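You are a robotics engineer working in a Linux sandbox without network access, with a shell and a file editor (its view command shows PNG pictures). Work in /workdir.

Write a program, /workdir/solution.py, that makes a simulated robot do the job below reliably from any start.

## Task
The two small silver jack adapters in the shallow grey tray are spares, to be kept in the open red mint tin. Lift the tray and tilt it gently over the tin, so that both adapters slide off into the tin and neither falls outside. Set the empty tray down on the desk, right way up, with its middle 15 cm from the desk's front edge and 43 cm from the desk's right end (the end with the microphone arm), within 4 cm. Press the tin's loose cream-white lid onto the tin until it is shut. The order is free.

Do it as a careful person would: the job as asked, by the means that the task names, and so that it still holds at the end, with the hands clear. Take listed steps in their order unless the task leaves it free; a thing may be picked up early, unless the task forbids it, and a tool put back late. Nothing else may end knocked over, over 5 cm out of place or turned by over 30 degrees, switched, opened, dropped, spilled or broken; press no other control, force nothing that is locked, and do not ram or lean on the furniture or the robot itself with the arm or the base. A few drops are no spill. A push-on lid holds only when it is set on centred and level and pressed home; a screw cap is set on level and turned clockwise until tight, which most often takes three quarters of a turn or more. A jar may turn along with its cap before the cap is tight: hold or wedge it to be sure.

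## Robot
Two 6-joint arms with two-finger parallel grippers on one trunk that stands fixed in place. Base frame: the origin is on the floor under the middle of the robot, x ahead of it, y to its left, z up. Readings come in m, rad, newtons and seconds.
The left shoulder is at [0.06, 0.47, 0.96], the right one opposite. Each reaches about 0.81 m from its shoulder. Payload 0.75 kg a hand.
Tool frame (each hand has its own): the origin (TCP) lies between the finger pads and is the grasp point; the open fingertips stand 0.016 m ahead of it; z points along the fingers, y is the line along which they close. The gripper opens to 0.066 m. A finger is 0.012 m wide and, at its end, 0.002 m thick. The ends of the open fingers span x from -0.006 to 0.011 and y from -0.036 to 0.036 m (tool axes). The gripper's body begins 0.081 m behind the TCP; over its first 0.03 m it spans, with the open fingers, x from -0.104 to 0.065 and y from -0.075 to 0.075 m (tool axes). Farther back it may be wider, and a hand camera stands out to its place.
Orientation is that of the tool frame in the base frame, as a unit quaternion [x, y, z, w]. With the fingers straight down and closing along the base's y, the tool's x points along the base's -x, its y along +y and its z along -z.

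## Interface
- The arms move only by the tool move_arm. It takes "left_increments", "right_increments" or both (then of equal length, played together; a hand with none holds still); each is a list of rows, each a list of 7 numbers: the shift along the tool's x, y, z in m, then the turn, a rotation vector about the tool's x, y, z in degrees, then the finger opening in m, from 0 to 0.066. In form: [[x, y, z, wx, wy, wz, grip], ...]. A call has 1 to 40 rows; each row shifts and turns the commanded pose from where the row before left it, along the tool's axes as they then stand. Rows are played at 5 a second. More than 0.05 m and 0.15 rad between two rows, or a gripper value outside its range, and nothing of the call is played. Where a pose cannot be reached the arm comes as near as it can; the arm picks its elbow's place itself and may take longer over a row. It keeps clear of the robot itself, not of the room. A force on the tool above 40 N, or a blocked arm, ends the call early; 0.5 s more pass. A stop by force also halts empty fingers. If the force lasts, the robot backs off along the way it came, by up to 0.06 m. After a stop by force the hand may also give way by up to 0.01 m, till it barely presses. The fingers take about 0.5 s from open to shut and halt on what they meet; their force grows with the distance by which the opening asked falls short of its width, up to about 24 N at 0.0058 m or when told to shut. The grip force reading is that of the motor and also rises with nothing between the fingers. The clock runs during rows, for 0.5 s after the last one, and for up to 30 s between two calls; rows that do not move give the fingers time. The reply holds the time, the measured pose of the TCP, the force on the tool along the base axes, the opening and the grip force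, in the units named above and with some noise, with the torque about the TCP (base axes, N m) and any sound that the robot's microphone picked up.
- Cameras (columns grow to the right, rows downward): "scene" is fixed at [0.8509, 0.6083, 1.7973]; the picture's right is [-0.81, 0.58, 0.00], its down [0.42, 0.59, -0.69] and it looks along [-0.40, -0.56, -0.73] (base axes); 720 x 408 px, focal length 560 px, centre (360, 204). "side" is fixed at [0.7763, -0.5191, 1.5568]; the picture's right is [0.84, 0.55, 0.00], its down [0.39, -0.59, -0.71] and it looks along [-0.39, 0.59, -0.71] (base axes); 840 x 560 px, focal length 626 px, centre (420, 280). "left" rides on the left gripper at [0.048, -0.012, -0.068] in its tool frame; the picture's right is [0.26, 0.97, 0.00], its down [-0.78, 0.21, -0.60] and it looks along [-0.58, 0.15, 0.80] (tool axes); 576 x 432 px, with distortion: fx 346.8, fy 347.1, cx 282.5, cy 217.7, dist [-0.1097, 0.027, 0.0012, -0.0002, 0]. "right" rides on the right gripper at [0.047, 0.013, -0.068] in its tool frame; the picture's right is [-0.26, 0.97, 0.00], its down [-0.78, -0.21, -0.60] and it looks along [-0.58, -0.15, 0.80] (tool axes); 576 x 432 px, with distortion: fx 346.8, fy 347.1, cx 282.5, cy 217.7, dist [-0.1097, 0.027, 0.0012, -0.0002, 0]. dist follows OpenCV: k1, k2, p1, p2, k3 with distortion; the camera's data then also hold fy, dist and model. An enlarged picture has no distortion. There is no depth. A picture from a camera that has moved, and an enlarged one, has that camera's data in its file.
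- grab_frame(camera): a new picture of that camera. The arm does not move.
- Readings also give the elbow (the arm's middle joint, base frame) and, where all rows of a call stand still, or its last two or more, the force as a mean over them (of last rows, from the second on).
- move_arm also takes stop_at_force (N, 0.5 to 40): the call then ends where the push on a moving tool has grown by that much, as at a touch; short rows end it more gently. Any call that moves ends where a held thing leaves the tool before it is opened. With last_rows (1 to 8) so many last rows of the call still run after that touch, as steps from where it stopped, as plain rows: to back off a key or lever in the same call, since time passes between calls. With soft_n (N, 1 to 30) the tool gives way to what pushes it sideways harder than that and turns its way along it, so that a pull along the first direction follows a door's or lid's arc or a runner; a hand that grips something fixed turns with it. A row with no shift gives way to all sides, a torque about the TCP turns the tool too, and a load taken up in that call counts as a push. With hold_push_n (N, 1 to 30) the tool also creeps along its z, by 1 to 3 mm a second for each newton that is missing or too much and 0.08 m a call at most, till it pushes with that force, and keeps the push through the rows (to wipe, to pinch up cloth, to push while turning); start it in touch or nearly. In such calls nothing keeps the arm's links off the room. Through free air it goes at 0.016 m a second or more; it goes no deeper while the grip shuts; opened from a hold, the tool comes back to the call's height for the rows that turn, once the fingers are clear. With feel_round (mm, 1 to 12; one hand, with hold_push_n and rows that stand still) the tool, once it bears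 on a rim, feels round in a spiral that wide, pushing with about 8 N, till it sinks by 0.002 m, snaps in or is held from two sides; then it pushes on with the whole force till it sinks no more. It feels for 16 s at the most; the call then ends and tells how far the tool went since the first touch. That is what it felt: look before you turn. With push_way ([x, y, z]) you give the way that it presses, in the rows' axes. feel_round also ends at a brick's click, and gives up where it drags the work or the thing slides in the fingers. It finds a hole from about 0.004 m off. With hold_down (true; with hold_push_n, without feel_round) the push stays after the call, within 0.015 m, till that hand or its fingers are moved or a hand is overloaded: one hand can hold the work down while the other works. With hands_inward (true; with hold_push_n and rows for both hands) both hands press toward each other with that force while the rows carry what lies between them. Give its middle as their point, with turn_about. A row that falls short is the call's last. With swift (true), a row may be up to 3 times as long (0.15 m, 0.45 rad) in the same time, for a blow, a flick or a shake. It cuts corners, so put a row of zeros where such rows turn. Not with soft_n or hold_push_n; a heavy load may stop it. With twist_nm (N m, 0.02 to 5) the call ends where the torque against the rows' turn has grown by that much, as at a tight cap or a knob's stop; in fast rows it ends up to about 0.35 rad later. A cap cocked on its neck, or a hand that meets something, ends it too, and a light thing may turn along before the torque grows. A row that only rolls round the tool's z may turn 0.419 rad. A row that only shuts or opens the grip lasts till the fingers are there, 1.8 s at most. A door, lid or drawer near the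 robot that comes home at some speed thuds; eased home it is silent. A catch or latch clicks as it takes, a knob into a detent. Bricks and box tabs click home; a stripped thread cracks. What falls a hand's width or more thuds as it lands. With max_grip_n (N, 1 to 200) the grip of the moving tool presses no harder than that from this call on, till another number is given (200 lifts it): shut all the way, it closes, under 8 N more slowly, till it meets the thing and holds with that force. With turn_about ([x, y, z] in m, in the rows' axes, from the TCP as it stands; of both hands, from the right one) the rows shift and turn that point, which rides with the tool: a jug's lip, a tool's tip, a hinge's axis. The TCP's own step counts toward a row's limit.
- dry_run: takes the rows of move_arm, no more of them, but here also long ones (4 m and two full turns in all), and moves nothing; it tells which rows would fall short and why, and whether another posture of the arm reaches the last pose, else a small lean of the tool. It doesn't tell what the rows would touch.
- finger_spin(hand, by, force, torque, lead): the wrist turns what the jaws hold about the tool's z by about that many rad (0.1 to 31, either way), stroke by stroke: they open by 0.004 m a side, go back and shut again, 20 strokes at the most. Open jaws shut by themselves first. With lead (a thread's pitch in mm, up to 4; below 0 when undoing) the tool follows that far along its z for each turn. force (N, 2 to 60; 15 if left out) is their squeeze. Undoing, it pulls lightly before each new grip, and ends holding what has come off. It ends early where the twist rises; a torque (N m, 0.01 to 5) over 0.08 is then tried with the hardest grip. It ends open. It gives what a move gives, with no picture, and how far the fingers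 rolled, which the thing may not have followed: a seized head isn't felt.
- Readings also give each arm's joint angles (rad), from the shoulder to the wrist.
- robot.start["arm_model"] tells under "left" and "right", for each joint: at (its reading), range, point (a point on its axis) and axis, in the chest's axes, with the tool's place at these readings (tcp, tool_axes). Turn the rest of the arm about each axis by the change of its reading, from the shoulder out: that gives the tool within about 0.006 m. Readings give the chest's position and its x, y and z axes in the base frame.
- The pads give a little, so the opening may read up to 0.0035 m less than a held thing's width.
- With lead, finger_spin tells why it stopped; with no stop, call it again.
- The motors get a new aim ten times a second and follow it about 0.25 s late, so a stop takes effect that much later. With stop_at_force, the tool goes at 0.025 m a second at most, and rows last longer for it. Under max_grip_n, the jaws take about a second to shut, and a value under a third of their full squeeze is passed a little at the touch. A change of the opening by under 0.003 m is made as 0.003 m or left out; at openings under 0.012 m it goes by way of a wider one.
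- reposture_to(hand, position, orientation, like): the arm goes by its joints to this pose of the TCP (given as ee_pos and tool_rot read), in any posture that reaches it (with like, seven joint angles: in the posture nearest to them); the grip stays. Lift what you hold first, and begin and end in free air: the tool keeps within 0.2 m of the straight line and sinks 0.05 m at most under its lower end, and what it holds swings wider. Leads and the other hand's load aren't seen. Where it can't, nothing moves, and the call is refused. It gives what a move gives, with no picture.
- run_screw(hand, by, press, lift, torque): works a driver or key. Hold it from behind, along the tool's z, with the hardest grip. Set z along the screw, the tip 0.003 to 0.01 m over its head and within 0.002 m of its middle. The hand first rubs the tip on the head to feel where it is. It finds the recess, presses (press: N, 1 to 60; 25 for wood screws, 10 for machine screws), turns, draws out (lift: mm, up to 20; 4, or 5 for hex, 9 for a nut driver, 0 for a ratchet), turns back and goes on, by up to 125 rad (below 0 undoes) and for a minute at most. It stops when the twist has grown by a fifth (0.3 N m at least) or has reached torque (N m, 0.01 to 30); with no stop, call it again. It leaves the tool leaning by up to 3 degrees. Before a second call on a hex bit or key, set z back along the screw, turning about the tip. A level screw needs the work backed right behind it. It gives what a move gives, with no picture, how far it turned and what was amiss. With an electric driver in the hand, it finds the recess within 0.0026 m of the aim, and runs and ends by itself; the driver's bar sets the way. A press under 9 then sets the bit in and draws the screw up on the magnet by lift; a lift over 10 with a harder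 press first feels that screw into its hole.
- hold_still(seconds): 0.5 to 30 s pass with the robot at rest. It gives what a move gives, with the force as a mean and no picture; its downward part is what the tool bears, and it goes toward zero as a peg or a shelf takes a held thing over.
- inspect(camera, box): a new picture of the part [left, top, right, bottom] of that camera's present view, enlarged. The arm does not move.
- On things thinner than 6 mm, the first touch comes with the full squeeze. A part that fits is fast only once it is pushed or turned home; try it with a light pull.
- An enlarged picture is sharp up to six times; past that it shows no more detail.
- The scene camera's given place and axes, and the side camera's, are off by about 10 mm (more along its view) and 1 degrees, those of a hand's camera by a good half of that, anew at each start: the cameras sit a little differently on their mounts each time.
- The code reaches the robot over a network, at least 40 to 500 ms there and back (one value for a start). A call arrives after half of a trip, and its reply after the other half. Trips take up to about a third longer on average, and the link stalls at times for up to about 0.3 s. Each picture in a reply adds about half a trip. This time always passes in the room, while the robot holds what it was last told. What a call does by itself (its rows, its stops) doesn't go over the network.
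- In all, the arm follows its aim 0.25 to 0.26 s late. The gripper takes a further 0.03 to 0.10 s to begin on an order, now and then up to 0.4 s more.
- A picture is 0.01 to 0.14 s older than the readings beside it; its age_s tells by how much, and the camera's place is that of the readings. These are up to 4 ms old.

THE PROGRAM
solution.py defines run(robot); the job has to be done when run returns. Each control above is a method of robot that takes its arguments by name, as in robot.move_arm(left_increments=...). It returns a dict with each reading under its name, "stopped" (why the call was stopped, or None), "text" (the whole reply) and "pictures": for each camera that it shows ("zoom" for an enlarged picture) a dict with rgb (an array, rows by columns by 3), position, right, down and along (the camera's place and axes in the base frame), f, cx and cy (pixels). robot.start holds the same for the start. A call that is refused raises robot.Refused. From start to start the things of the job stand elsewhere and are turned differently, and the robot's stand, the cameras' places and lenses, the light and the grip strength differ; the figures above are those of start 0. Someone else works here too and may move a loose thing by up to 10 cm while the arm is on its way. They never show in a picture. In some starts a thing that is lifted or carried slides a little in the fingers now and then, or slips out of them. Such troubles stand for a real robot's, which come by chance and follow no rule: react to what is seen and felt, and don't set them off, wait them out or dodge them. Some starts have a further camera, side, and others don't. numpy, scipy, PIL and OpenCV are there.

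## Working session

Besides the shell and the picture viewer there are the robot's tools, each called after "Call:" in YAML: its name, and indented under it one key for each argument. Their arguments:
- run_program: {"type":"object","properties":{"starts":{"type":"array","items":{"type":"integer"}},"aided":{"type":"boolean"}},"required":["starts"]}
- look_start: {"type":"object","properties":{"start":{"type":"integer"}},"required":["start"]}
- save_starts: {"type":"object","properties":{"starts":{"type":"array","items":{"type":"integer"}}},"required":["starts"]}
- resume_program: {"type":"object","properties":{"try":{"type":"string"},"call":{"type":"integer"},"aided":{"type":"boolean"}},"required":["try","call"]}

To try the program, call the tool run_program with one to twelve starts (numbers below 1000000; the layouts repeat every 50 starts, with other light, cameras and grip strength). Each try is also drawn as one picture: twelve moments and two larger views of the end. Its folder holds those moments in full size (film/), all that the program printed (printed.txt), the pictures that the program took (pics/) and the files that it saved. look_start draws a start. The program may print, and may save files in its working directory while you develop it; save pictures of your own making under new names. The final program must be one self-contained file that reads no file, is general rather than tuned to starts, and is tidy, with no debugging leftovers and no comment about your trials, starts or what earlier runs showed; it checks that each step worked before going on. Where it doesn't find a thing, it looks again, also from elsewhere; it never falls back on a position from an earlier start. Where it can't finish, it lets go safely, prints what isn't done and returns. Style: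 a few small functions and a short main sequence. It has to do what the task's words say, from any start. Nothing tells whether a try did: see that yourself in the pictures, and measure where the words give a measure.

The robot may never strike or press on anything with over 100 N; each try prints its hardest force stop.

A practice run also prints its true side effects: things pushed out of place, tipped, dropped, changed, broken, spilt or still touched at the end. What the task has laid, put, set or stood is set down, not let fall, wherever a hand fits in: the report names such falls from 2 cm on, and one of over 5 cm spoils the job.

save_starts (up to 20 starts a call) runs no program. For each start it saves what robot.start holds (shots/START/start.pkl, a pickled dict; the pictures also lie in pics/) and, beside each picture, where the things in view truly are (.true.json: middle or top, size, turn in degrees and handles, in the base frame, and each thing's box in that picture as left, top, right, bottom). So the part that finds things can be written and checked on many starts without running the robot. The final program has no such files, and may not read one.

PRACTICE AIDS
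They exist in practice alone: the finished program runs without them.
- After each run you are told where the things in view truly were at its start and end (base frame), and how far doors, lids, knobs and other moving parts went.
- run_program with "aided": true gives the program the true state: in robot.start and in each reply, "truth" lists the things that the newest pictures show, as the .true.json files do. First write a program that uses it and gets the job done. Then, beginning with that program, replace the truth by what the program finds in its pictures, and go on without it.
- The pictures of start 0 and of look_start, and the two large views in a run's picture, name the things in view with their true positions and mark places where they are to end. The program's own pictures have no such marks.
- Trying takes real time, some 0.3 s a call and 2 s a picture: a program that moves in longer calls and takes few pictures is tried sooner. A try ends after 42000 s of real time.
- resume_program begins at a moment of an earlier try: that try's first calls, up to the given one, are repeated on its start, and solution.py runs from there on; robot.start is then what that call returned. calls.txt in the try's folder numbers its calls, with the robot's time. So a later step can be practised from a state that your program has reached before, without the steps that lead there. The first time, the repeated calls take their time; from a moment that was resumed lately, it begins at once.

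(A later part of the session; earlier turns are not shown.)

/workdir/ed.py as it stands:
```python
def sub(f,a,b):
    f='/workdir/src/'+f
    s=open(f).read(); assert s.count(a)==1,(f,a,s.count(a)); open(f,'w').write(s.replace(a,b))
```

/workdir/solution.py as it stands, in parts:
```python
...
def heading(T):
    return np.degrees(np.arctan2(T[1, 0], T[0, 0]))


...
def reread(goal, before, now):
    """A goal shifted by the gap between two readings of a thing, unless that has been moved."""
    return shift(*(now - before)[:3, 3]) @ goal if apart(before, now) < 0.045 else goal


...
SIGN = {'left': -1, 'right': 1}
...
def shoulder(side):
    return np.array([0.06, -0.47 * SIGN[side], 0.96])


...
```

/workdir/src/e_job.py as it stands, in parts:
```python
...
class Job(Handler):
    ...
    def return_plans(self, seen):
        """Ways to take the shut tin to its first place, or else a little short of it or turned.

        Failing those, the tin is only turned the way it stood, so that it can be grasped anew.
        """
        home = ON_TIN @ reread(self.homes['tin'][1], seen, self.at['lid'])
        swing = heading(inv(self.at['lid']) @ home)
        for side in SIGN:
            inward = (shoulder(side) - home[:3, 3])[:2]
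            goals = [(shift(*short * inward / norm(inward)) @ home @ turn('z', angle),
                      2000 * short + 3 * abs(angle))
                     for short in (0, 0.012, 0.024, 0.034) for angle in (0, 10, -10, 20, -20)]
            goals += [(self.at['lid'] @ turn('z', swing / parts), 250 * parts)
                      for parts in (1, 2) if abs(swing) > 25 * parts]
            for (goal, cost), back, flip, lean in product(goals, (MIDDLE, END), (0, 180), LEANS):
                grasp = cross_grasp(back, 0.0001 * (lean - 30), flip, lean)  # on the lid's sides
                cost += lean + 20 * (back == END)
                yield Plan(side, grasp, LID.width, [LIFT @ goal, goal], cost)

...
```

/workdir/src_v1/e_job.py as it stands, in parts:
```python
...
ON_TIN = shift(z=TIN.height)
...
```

```bash
cd /workdir && cat > e1.py <<'E'
from ed import sub
sub('e_job.py', """        home = ON_TIN @ reread(self.homes['tin'][1], seen, self.at['lid'])
        swing = heading(inv(self.at['lid']) @ home)
        for side in SIGN:
            inward = (shoulder(side) - home[:3, 3])[:2]
""", """        witness, place = self.homes['tin']
        swing = heading(inv(self.at['lid']) @ place)
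        for side in SIGN:
            home = ON_TIN @ (place if side == witness else reread(place, seen, self.at['lid']))
            inward = (shoulder(side) - home[:3, 3])[:2]
""")
E
python3 e1.py && ./mk.sh && python3 lint.py; wc -l solution.py; rm -rf src_v16; cp -r src src_v16; cat src/b_vision.py
```

```text
undefined set() unused {'run'}
long fit 27
1353 solution.py
# ---------------------------------------------------------------- the things' colours and shapes

def redness(r, g, b):
    return (r - 1.6 * g + 0.6 * np.minimum(b, g)) / (r + 25)


def greyness(r, g, b):
    return (np.minimum(r, b) + 1) / (np.maximum(r, b) + 15)


def whiteness(r, g, b):
    return np.minimum(r, b) / 255


def woodiness(r, g, b):
    return (r - b) / 255


def darkness(r, g, b):
    return -np.log(r + 40)


def ring(length, width, radius, z):
    """The corner points of a level rectangle with rounded corners."""
    angles = np.radians([a + 90 * k for k in range(4) for a in (0, 30, 60, 90)])
    corners = np.repeat([[1, 1], [-1, 1], [-1, -1], [1, -1]], 4, 0)
    middles = corners * [length / 2 - radius, width / 2 - radius]
    return np.c_[middles + radius * np.c_[np.cos(angles), np.sin(angles)], np.full(16, z)]


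def solid(length, width, radius, *levels):
    """The points of a rounded block, from an inset and a height for each of its levels."""
    return np.vstack([ring(length - 2 * inset, width - 2 * inset, radius - inset, z)
                      for inset, z in levels])


def loop(points):
    """The edges from each of the points to the next."""
    return list(zip(points, np.roll(points, -1, 0)))


# A shape stands out by a colour measure along the silhouette of one of its hulls, and along the
# inner edges of its rim. Edges are looked for within ever shorter reaches, in pixels.
# Three weights rank its fits: whole favours those at whose silhouette the colour ends, pull
# those near the guess, and flat those that lie in the plane of the guess.
Shape = namedtuple('Shape', 'name length width height colour hulls rim whole pull flat reaches',
                   defaults=[[], 0, 0, 0, (12, 8, 5, 3, 3)])
TRAY_WALL, TRAY_FLOOR, TIN_WALL = 0.0025, 0.0035, 0.002
TRAY_TOP = ring(0.15, 0.1, 0.005, 0.014)
TRAY_RIM = loop(ring(0.145, 0.095, 0.003, 0.014))
TIN = Shape('tin', 0.065, 0.05, 0.07, redness, [solid(0.065, 0.05, 0.003, (0, 0), (0, 0.07))])
LID = Shape('lid', 0.068, 0.053, 0.012, whiteness, [ring(0.068, 0.053, 0.003, 0.012)])
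ADAPTER = Shape('adapter', 0.046, 0.007, 0.009, greyness, [ring(0.046, 0.008, 0.002, 0.005)])
# The tray has four hulls, since its long and its short outer walls may each be lit or dark.
TRAY = Shape('tray', 0.15, 0.1, 0.014, greyness,
             [np.r_[TRAY_TOP, ring(length, width, 0.005, 0)]
              for length, width in product((0.15, 0.1), (0.1, 0.05))], pull=0.04, flat=1)
TILTED_TRAY = TRAY._replace(
    hulls=[solid(0.15, 0.1, 0.005, (0.001, 0), (0, 0.001), (0, 0.014))],
    rim=TRAY_RIM[11:], whole=0.5, pull=0.1, flat=0, reaches=(24, 16, *TRAY.reaches))
# While the lid is set on, it and the tin are so near that their rounded edges matter.
SHADED_TIN = TIN._replace(
    hulls=[solid(0.065, 0.05, 0.004, (0, 0), (0, 0.0693), (0.0007, 0.07))],
    rim=loop(ring(0.0604, 0.0454, 0.002, 0.0697)), whole=1, flat=2)
HELD_LID = LID._replace(  # without its lower edge, which is dark
    hulls=[solid(0.068, 0.053, 0.003, (0, 0.0024), (0, 0.0093), (0.0008, 0.0112), (0.0027, 0.012))])
AROUND_LID = solid(0.072, 0.057, 0.003, (0, -0.002), (0, 0.014))


# ---------------------------------------------------------------- fitting shapes to pictures

class Picture:
    """A camera's picture with its lens and its pose."""

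    def __init__(self, data):
        self.rgb = cv2.GaussianBlur(data['rgb'].astype(np.float32), (0, 0), 0.7)
        axes = np.array([data['right'], data['down'], data['along']]).T
        self.pose = frame(Rotation.from_matrix(axes).as_matrix(), data['position'])
        self.focal = np.array([data['f'], data.get('fy', data['f'])])
        self.centre = np.array([data['cx'], data['cy']]) - 0.5
        self.distortion = data.get('dist', np.zeros(5))

    def colour(self, measure, hidden=None):
        """The image of a colour measure; NaN behind the hull of the hidden points."""
        image = measure(*cv2.split(self.rgb)).astype(np.float32)
        if hidden is not None:
            cv2.fillConvexPoly(image, cv2.convexHull(np.int32(self.project(hidden))), np.nan)
        return image

    def project(self, points):
        """The pixels at which points of the base frame appear."""
        x, y, z = np.moveaxis(apply(inv(self.pose), points), -1, 0)
        x, y = np.clip([x, y] / np.maximum(z, 1e-6), -1.5, 1.5)
        k1, k2, p1, p2, _ = self.distortion
        r = x * x + y * y
        gain = 1 + k1 * r + k2 * r * r + 2 * (p1 * y + p2 * x)
        return np.stack([x * gain + p2 * r, y * gain + p1 * r], -1) * self.focal + self.centre

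    def scale(self, T):
        """Pixels per metre at a pose."""
        return self.focal[0] / max((inv(self.pose) @ T)[2, 3], 0.05)

    def height(self, T):
        """How high the camera is above the plane of a pose."""
        return (inv(T) @ self.pose)[2, 3]


def sample(image, pixels):
    """The image's values at a grid of pixels; NaN outside the image."""
    return cv2.remap(image, pixels.astype(np.float32), None, cv2.INTER_LINEAR,
                     borderValue=(np.nan,) * 3)


def overhead(picture, measure, plane, xs, ys):
    """A colour measure as seen from above on a plane, with a row for each x."""
    grid = np.stack([*np.meshgrid(xs, ys, indexing='ij'), np.zeros((len(xs), len(ys)))], -1)
    return sample(picture.colour(measure), picture.project(apply(plane, grid)))


def silhouette(picture, hull, T):
    """The edges that bound a hull in the picture, as pairs of points in its own frame."""
    pixels = picture.project(apply(T, hull)).astype(np.float32)
    return loop(hull[cv2.convexHull(pixels, returnPoints=False).ravel()])


def outline(picture, hull, rim, T):
    return silhouette(picture, hull, T) + rim


def tray_edges(picture, T):
    """Where the tray's foot and its bright rim may stand out."""
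    foot = [(a, b) for a, b in silhouette(picture, TRAY.hulls[0], T) if a[2] + b[2] == 0]
    return foot + outline(picture, TRAY_TOP, TRAY_RIM, T)


def finger_edges(opening):
    """The edges of both fingers' ends that a hand's camera sees, in the tool frame."""
    corners = np.array([[10.7, 9.3, -1.1], [6.2, 1.9, 18.9], [6.2, -0.1, 18.9],
                        [-3.4, -0.1, 18.9], [-10.8, 1.9, -1.1]]) / 1000 + [0, opening / 2, 0]
    edges = [(corners[i + 1], corners[i]) for i in (0, 2, 3)]
    return edges + [(b * [1, -1, 1], a * [1, -1, 1]) for a, b in edges]


def trace(picture, edges, T, spacing):
    """Points along the edges and the outward normal of each in the picture."""
    points, ways = [], []
    for a, b in edges:
        count = round(norm(b - a) / spacing)
        points += [a + (b - a) * (k + 0.5) / count for k in range(count)]
        ways += [b - a] * count
    points, ways = np.array(points), np.array(ways)
    way = picture.project(apply(T, points + 0.01 * ways)) - picture.project(apply(T, points))
    return points, way[:, ::-1] * [1, -1] / (norm(way, axis=1, keepdims=True) + 1e-9)


def scan(picture, image, edges, T, span, spacing):
    """For several depths: the best contrast across the edges within the span, and its pose."""
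    steps = np.linspace(-span, span, 17)
    points, normals = trace(picture, edges, T, spacing)
    normals = normals * max(0.1 * span * picture.scale(T), 2)
    for depth in np.linspace(-1.2 * span, 1.2 * span, 7):
        shifts = np.array(list(product(steps, steps, [depth]))) @ picture.pose[:3, :3].T
        pixels = picture.project(apply(T, points) + shifts[:, None])
        contrast = sample(image, pixels - normals) - sample(image, pixels + normals)
        scores = np.clip(np.nan_to_num(contrast), -0.2, 0.2).mean(1)
        yield scores.max(), shift(*shifts[scores.argmax()]) @ T


def best_poses(scans, count):
    """The poses with the highest contrasts in some scans."""
    found = [pair for pairs in scans for pair in pairs]
    return [T for _, T in sorted(found, key=lambda pair: -pair[0])[:count]]


def nearest_edges(image, pixels, normals, reach):
    """Where the image falls most steeply along each normal, and how far to trust that."""
    steps = np.arange(-reach - 3, reach + 3.1, 0.5)
    profiles = sample(image, pixels[:, None] + steps[:, None] * normals[:, None])
    slopes = np.nan_to_num(-2 * gaussian_filter1d(profiles, 1.5, order=1, mode='nearest'))
    k = 6 + np.argmax(slopes[:, 6:-6] * (1 - 0.4 * (steps[6:-6] / reach) ** 2), 1)
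    a, b, c = (slopes[np.arange(len(k)), k + i] for i in (-1, 0, 1))
    offsets = steps[k] + np.clip(0.25 * (a - c) / np.minimum(a - 2 * b + c, -1e-9), -0.5, 0.5)
    return pixels + offsets[:, None] * normals, (b > 0.015) * np.clip(b / 0.05, 0, 1)


def refine(picture, image, edges_at, T, spacing, leeway, reaches=TIN.reaches):
    """Fit a pose to the image's edges. Returns it and the share of edge points that agree."""
    def misfit(x):
        return ((picture.project(apply(T @ twist(x), points)) - found) * normals).sum(1)

    prior, x = np.diag(np.array(leeway) ** -2.0), np.zeros(6)
    for reach in reaches:
        points, normals = trace(picture, edges_at(T @ twist(x)), T @ twist(x), spacing)
        pixels = picture.project(apply(T @ twist(x), points))
        found, trust = nearest_edges(image, pixels, normals, reach)
        for _ in range(4):
            r = misfit(x)
            J = np.array([(misfit(x + 1e-5 * e) - r) / 1e-5 for e in np.eye(6)])
            weighted = J * trust / (1 + (4 * r / reach) ** 2) ** 2 / (reach / 2) ** 2
            x = x - np.linalg.solve(weighted @ J.T + prior, weighted @ r + prior @ x)
    return T @ twist(x), np.mean(trust / (1 + (misfit(x) / 1.5) ** 4))


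def wholeness(picture, image, shape, T):
    """From -1 to 1: how far the shape's colour ends at its silhouette."""
    points, normals = trace(picture, silhouette(picture, shape.hulls[0], T), T, shape.length / 48)
    steps = np.array([-1.5, 1.5, 3, 5, 7, 9])[:, None, None] / 1000 * picture.scale(T)
    inside, *outside = sample(image, picture.project(apply(T, points)) + steps * normals)
    return np.clip(np.nan_to_num(inside - np.fmax.reduce(outside)) / 0.15, -1, 1).mean()


def fit(picture, shape, guess, span, turns=(0,), axis='z', sway=0.08, hidden=None, shown=0.2):
    """The pose of a shape near a guess, and the share of its outline in view that agrees.

    The guess is shifted by up to the span, turned about the axis by each of the turns and
    swayed by about that many rad. What lies behind the hull of the hidden points is left out.
    At least the share shown of the outline counts as in view.
    """
    image, spacing = picture.colour(shape.colour, hidden), shape.length / 12
    leeway, fits = (0.03, 0.03, 0.03, sway, sway, sway), []
    for hull in shape.hulls:
        edges_at = partial(outline, picture, hull, shape.rim)
        scans = (scan(picture, image, edges_at(T), T, span, spacing)
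                 for T in (guess @ turn(axis, angle) for angle in turns))
        fits += [refine(picture, image, edges_at, T, spacing / 4, leeway, shape.reaches)
                 for T in best_poses(scans, 4 + 3 * len(turns[:4]))]
    if shape is TRAY:
        image, edges_at = picture.colour(whiteness), partial(tray_edges, picture)
        fits = [refine(picture, image, edges_at, T, spacing / 4, leeway, reaches)
                for T, _ in fits for reaches in (shape.reaches, shape.reaches[2:])]
    merits = [seen + shape.whole * wholeness(picture, image, shape, T)
              - shape.pull * (norm((T - guess)[:3, 3]) / span) ** 2
              - shape.flat * ((picture.height(T) - picture.height(guess)) / 0.06) ** 2
              for T, seen in fits]
    T, seen = fits[np.argmax(merits)]
    points, _ = trace(picture, edges_at(T), T, spacing / 4)
    in_view = np.isfinite(sample(image, picture.project(apply(T, [points])))).mean()
    return T, seen / max(in_view, shown)


def fit_fingers(picture, tool, opening):
    """The tool's pose as its own camera sees it, and the share of the fingers' edges seen."""
    image, edges = picture.colour(darkness), finger_edges(opening)
    scans = (scan(picture, image, edges, shift(*depth * picture.pose[:3, 2]) @ tool, 0.016, 0.002)
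             for depth in (-0.022, 0, 0.022))
    leeway = 0.005, 0.005, 0.008, 0.006, 0.006, 0.008
    fits = [refine(picture, image, lambda T: edges, T, 0.001, leeway)
            for T in best_poses(scans, 3)]
    return max(fits, key=lambda pair: pair[1])


# ---------------------------------------------------------------- spotting things in pictures

def standing_out(image, cell, shape, ray, angle):
    """For each cell of an overhead image: how a shape there, seen along a ray, stands out."""
    hull, grid = shape.hulls[0], np.mgrid[-40:41, -40:41]
    leaning = np.outer(hull[:, 2] - hull[:, 2].mean(), ray / ray[2])
    corners = apply(turn('z', angle), hull) - leaning
    polygon = cv2.convexHull(np.int32(corners[:, 1::-1] / cell + 40.5))
    inside = cv2.fillConvexPoly(np.zeros((81, 81)), polygon, 1)
    rim = cv2.dilate(inside, np.ones((9, 9))) - inside
    x, y = np.tensordot(turn('z', -angle)[:2, :2] / [[shape.length], [shape.width]], grid, 1)
    masks = [inside] + [rim * (a > np.abs(b)) for a, b in ((x, y), (-x, y), (y, x), (-y, x))]
    middle, *sides = (cv2.filter2D(image, -1, mask / mask.sum()) for mask in masks)
    return 2 * middle - np.mean(sides, 0) - np.max(sides, 0)


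def spots(picture, shape, near, radius, cell=0.003):
    """The likeliest poses of a shape that stands in the plane of near, within a radius of it."""
    steps = np.arange(-radius - 0.1, radius + 0.1, cell)
    plane = shift(*near[:3, 3]) @ shift(z=shape.hulls[0][:, 2].mean())
    image = overhead(picture, shape.colour, plane, steps, steps)
    way = np.hypot(steps[:, None], steps) / radius
    free = ~np.isnan(image) & (way < 1)
    image = np.nan_to_num(image, nan=np.nanmedian(np.r_[image.ravel(), 0]))
    ray, peaks = (plane - picture.pose)[:3, 3], {}
    scores = np.array([standing_out(image, cell, shape, ray, a) for a in range(0, 180, 10)])
    while len(peaks) < 3 and np.max(free * scores) > 0:
        k, i, j = np.unravel_index(np.argmax(free * scores), scores.shape)
        peaks[steps[i], steps[j], 10 * k] = scores[k, i, j] * (1 - 0.3 * way[i, j] ** 2)
        free &= np.hypot(steps[:, None] - steps[i], steps - steps[j]) > 0.8 * shape.length
    return [shift(*near[:3, 3]) @ shift(x, y) @ turn('z', angle)
            for x, y, angle in sorted(peaks, key=peaks.get, reverse=True)]


def reddish_below(picture, lid):
    """Whether wood or the tin shows under a lid's edge, and not the sides of a white box."""
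    below = solid(TIN.length, TIN.width, 0.015, (0, -0.01), (0, -0.02), (0, -0.03))
    image = picture.colour(redness, hidden=apply(lid, AROUND_LID))
    return np.nansum(np.sign(sample(image, picture.project(apply(lid, [below]))) - 0.09)) > 0


def spot_adapter(picture, near, radius):
    """The pose of a small bright bar that has bare wood all round it, within a radius of near."""
    steps, origin = np.arange(-radius - 0.04, radius + 0.04, 0.001), shift(*near[:3, 3])
    plane = origin @ shift(z=0.005)
    image, wood = (np.nan_to_num(overhead(picture, measure, plane, steps, steps))
                   for measure in (ADAPTER.colour, woodiness))
    bars = np.uint8(cv2.morphologyEx(image, cv2.MORPH_TOPHAT, np.ones((21, 21))) > 0.15)
    bars = cv2.morphologyEx(bars, cv2.MORPH_CLOSE, np.ones((5, 5)))
    for contour in cv2.findContours(bars, cv2.RETR_EXTERNAL, cv2.CHAIN_APPROX_NONE)[0]:
        middle, sides, angle = cv2.minAreaRect(contour)
        y, x = steps[0] + 0.001 * np.array(middle)
        if 27 < max(sides) < 56 and 5 < min(sides) < 14 and np.hypot(x, y) < radius:
            box = np.int32(cv2.boxPoints((middle, np.add(sides, 16), angle)))
            rim = cv2.polylines(np.zeros_like(bars), [box], True, 1) > 0
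            inside = cv2.fillPoly(np.zeros_like(bars), [contour], 1) > 0
            bare = (wood[rim] > 0.2) & (image[rim] < 0.64)
            if np.percentile(image[inside], 80) > 0.68 and bare.mean() > 0.75:
                angle = 90 * (sides[0] > sides[1]) - angle
                return facing(origin @ shift(x, y) @ turn('z', angle), near)
    raise Trouble('no adapter is seen on the desk')


def desk_corner(picture, tray):
    """The desk's front right corner, x pointing away, seen in the plane that the tray lies on."""
    xs, ys, edges = np.arange(-0.35, -0.04, 0.002), np.arange(-0.35, 0.1, 0.002), []
    for angle in np.arange(-9, 9.1, 0.5):
        plane = tray @ turn('z', angle - heading(tray))
        light = overhead(picture, lambda r, g, b: np.log(g + 10), plane, xs, ys)
        wood = overhead(picture, woodiness, plane, xs, ys) > 0.2
        rise = np.nan_to_num((light[4:] - light[:-4]) * wood[4:]).mean(1)
        edges.append((rise.max(), plane @ shift(xs[2 + rise.argmax()])))
    rise, front = max(edges, key=lambda edge: edge[0])
    xs, ys = np.arange(0.01, 0.035, 0.002), np.arange(-0.75, 0, 0.002)
    strip = overhead(picture, redness, front, xs, ys).mean(0)
    on_desk = binary_opening(strip > 0.55 * np.percentile(np.nan_to_num(strip), 90), np.ones(5))
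    end = on_desk.argmax()
    if rise < 0.33 or end < 6 or np.isnan(strip[end - 6]):
        raise Trouble('the edges of the desk are not seen')
    return front @ shift(y=ys[end] - 0.014)  # the wood's colour ends short of the desk's end


def adapters_along(picture, tray):
    """The x of the adapter toward the tray's -y and of the other one; None if it is empty."""
    xs, ys = np.arange(-0.066, 0.066, 0.001), np.arange(-0.046, 0.046, 0.001)
    image = np.nan_to_num(overhead(picture, darkness, tray @ shift(z=0.008), xs, ys))
    lines = np.uint8(cv2.morphologyEx(image, cv2.MORPH_TOPHAT, np.ones((9, 9))) > 0.13)
    blob = cv2.morphologyEx(lines, cv2.MORPH_CLOSE, np.ones((9, 9)), borderValue=0)
    blob = cv2.morphologyEx(blob, cv2.MORPH_OPEN, np.ones((5, 5)), borderValue=0)
    x = xs[np.nonzero(blob.T)[1]]
    return [half.mean() for half in np.array_split(x, 2)] if len(x) > 80 else None


def holds_two(picture, tin):
    """Whether there are more narrow dark marks on the tin's floor than one adapter can cover."""
    xs, ys = np.linspace(-0.029, 0.029, 59), np.linspace(-0.021, 0.021, 43)
    image = overhead(picture, lambda r, g, b: -np.log(b + 25), tin @ shift(z=0.005), xs, ys)
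    disc = cv2.getStructuringElement(cv2.MORPH_ELLIPSE, (11, 11))
    marks = cv2.morphologyEx(np.pad(np.nan_to_num(image), 11), cv2.MORPH_TOPHAT, disc) > 0.4
    bars = (np.int32(cv2.boxPoints(((30.5, 30.5), (12, 52), angle))) for angle in range(0, 180, 5))
    return all(marks.sum() - cv2.filter2D(1.0 * marks, -1, cover).max() > 40
               for cover in (cv2.fillConvexPoly(np.zeros((61, 61)), bar, 1) for bar in bars))


def red_unchanged(before, after):
    """The share of a picture's red pixels that are about as bright in a later one."""
    change = np.log((after.rgb[..., 0] + 10) / (before.rgb[..., 0] + 10))
    return np.mean(np.abs(change[before.colour(redness) > 0.3]) < 0.3)
```

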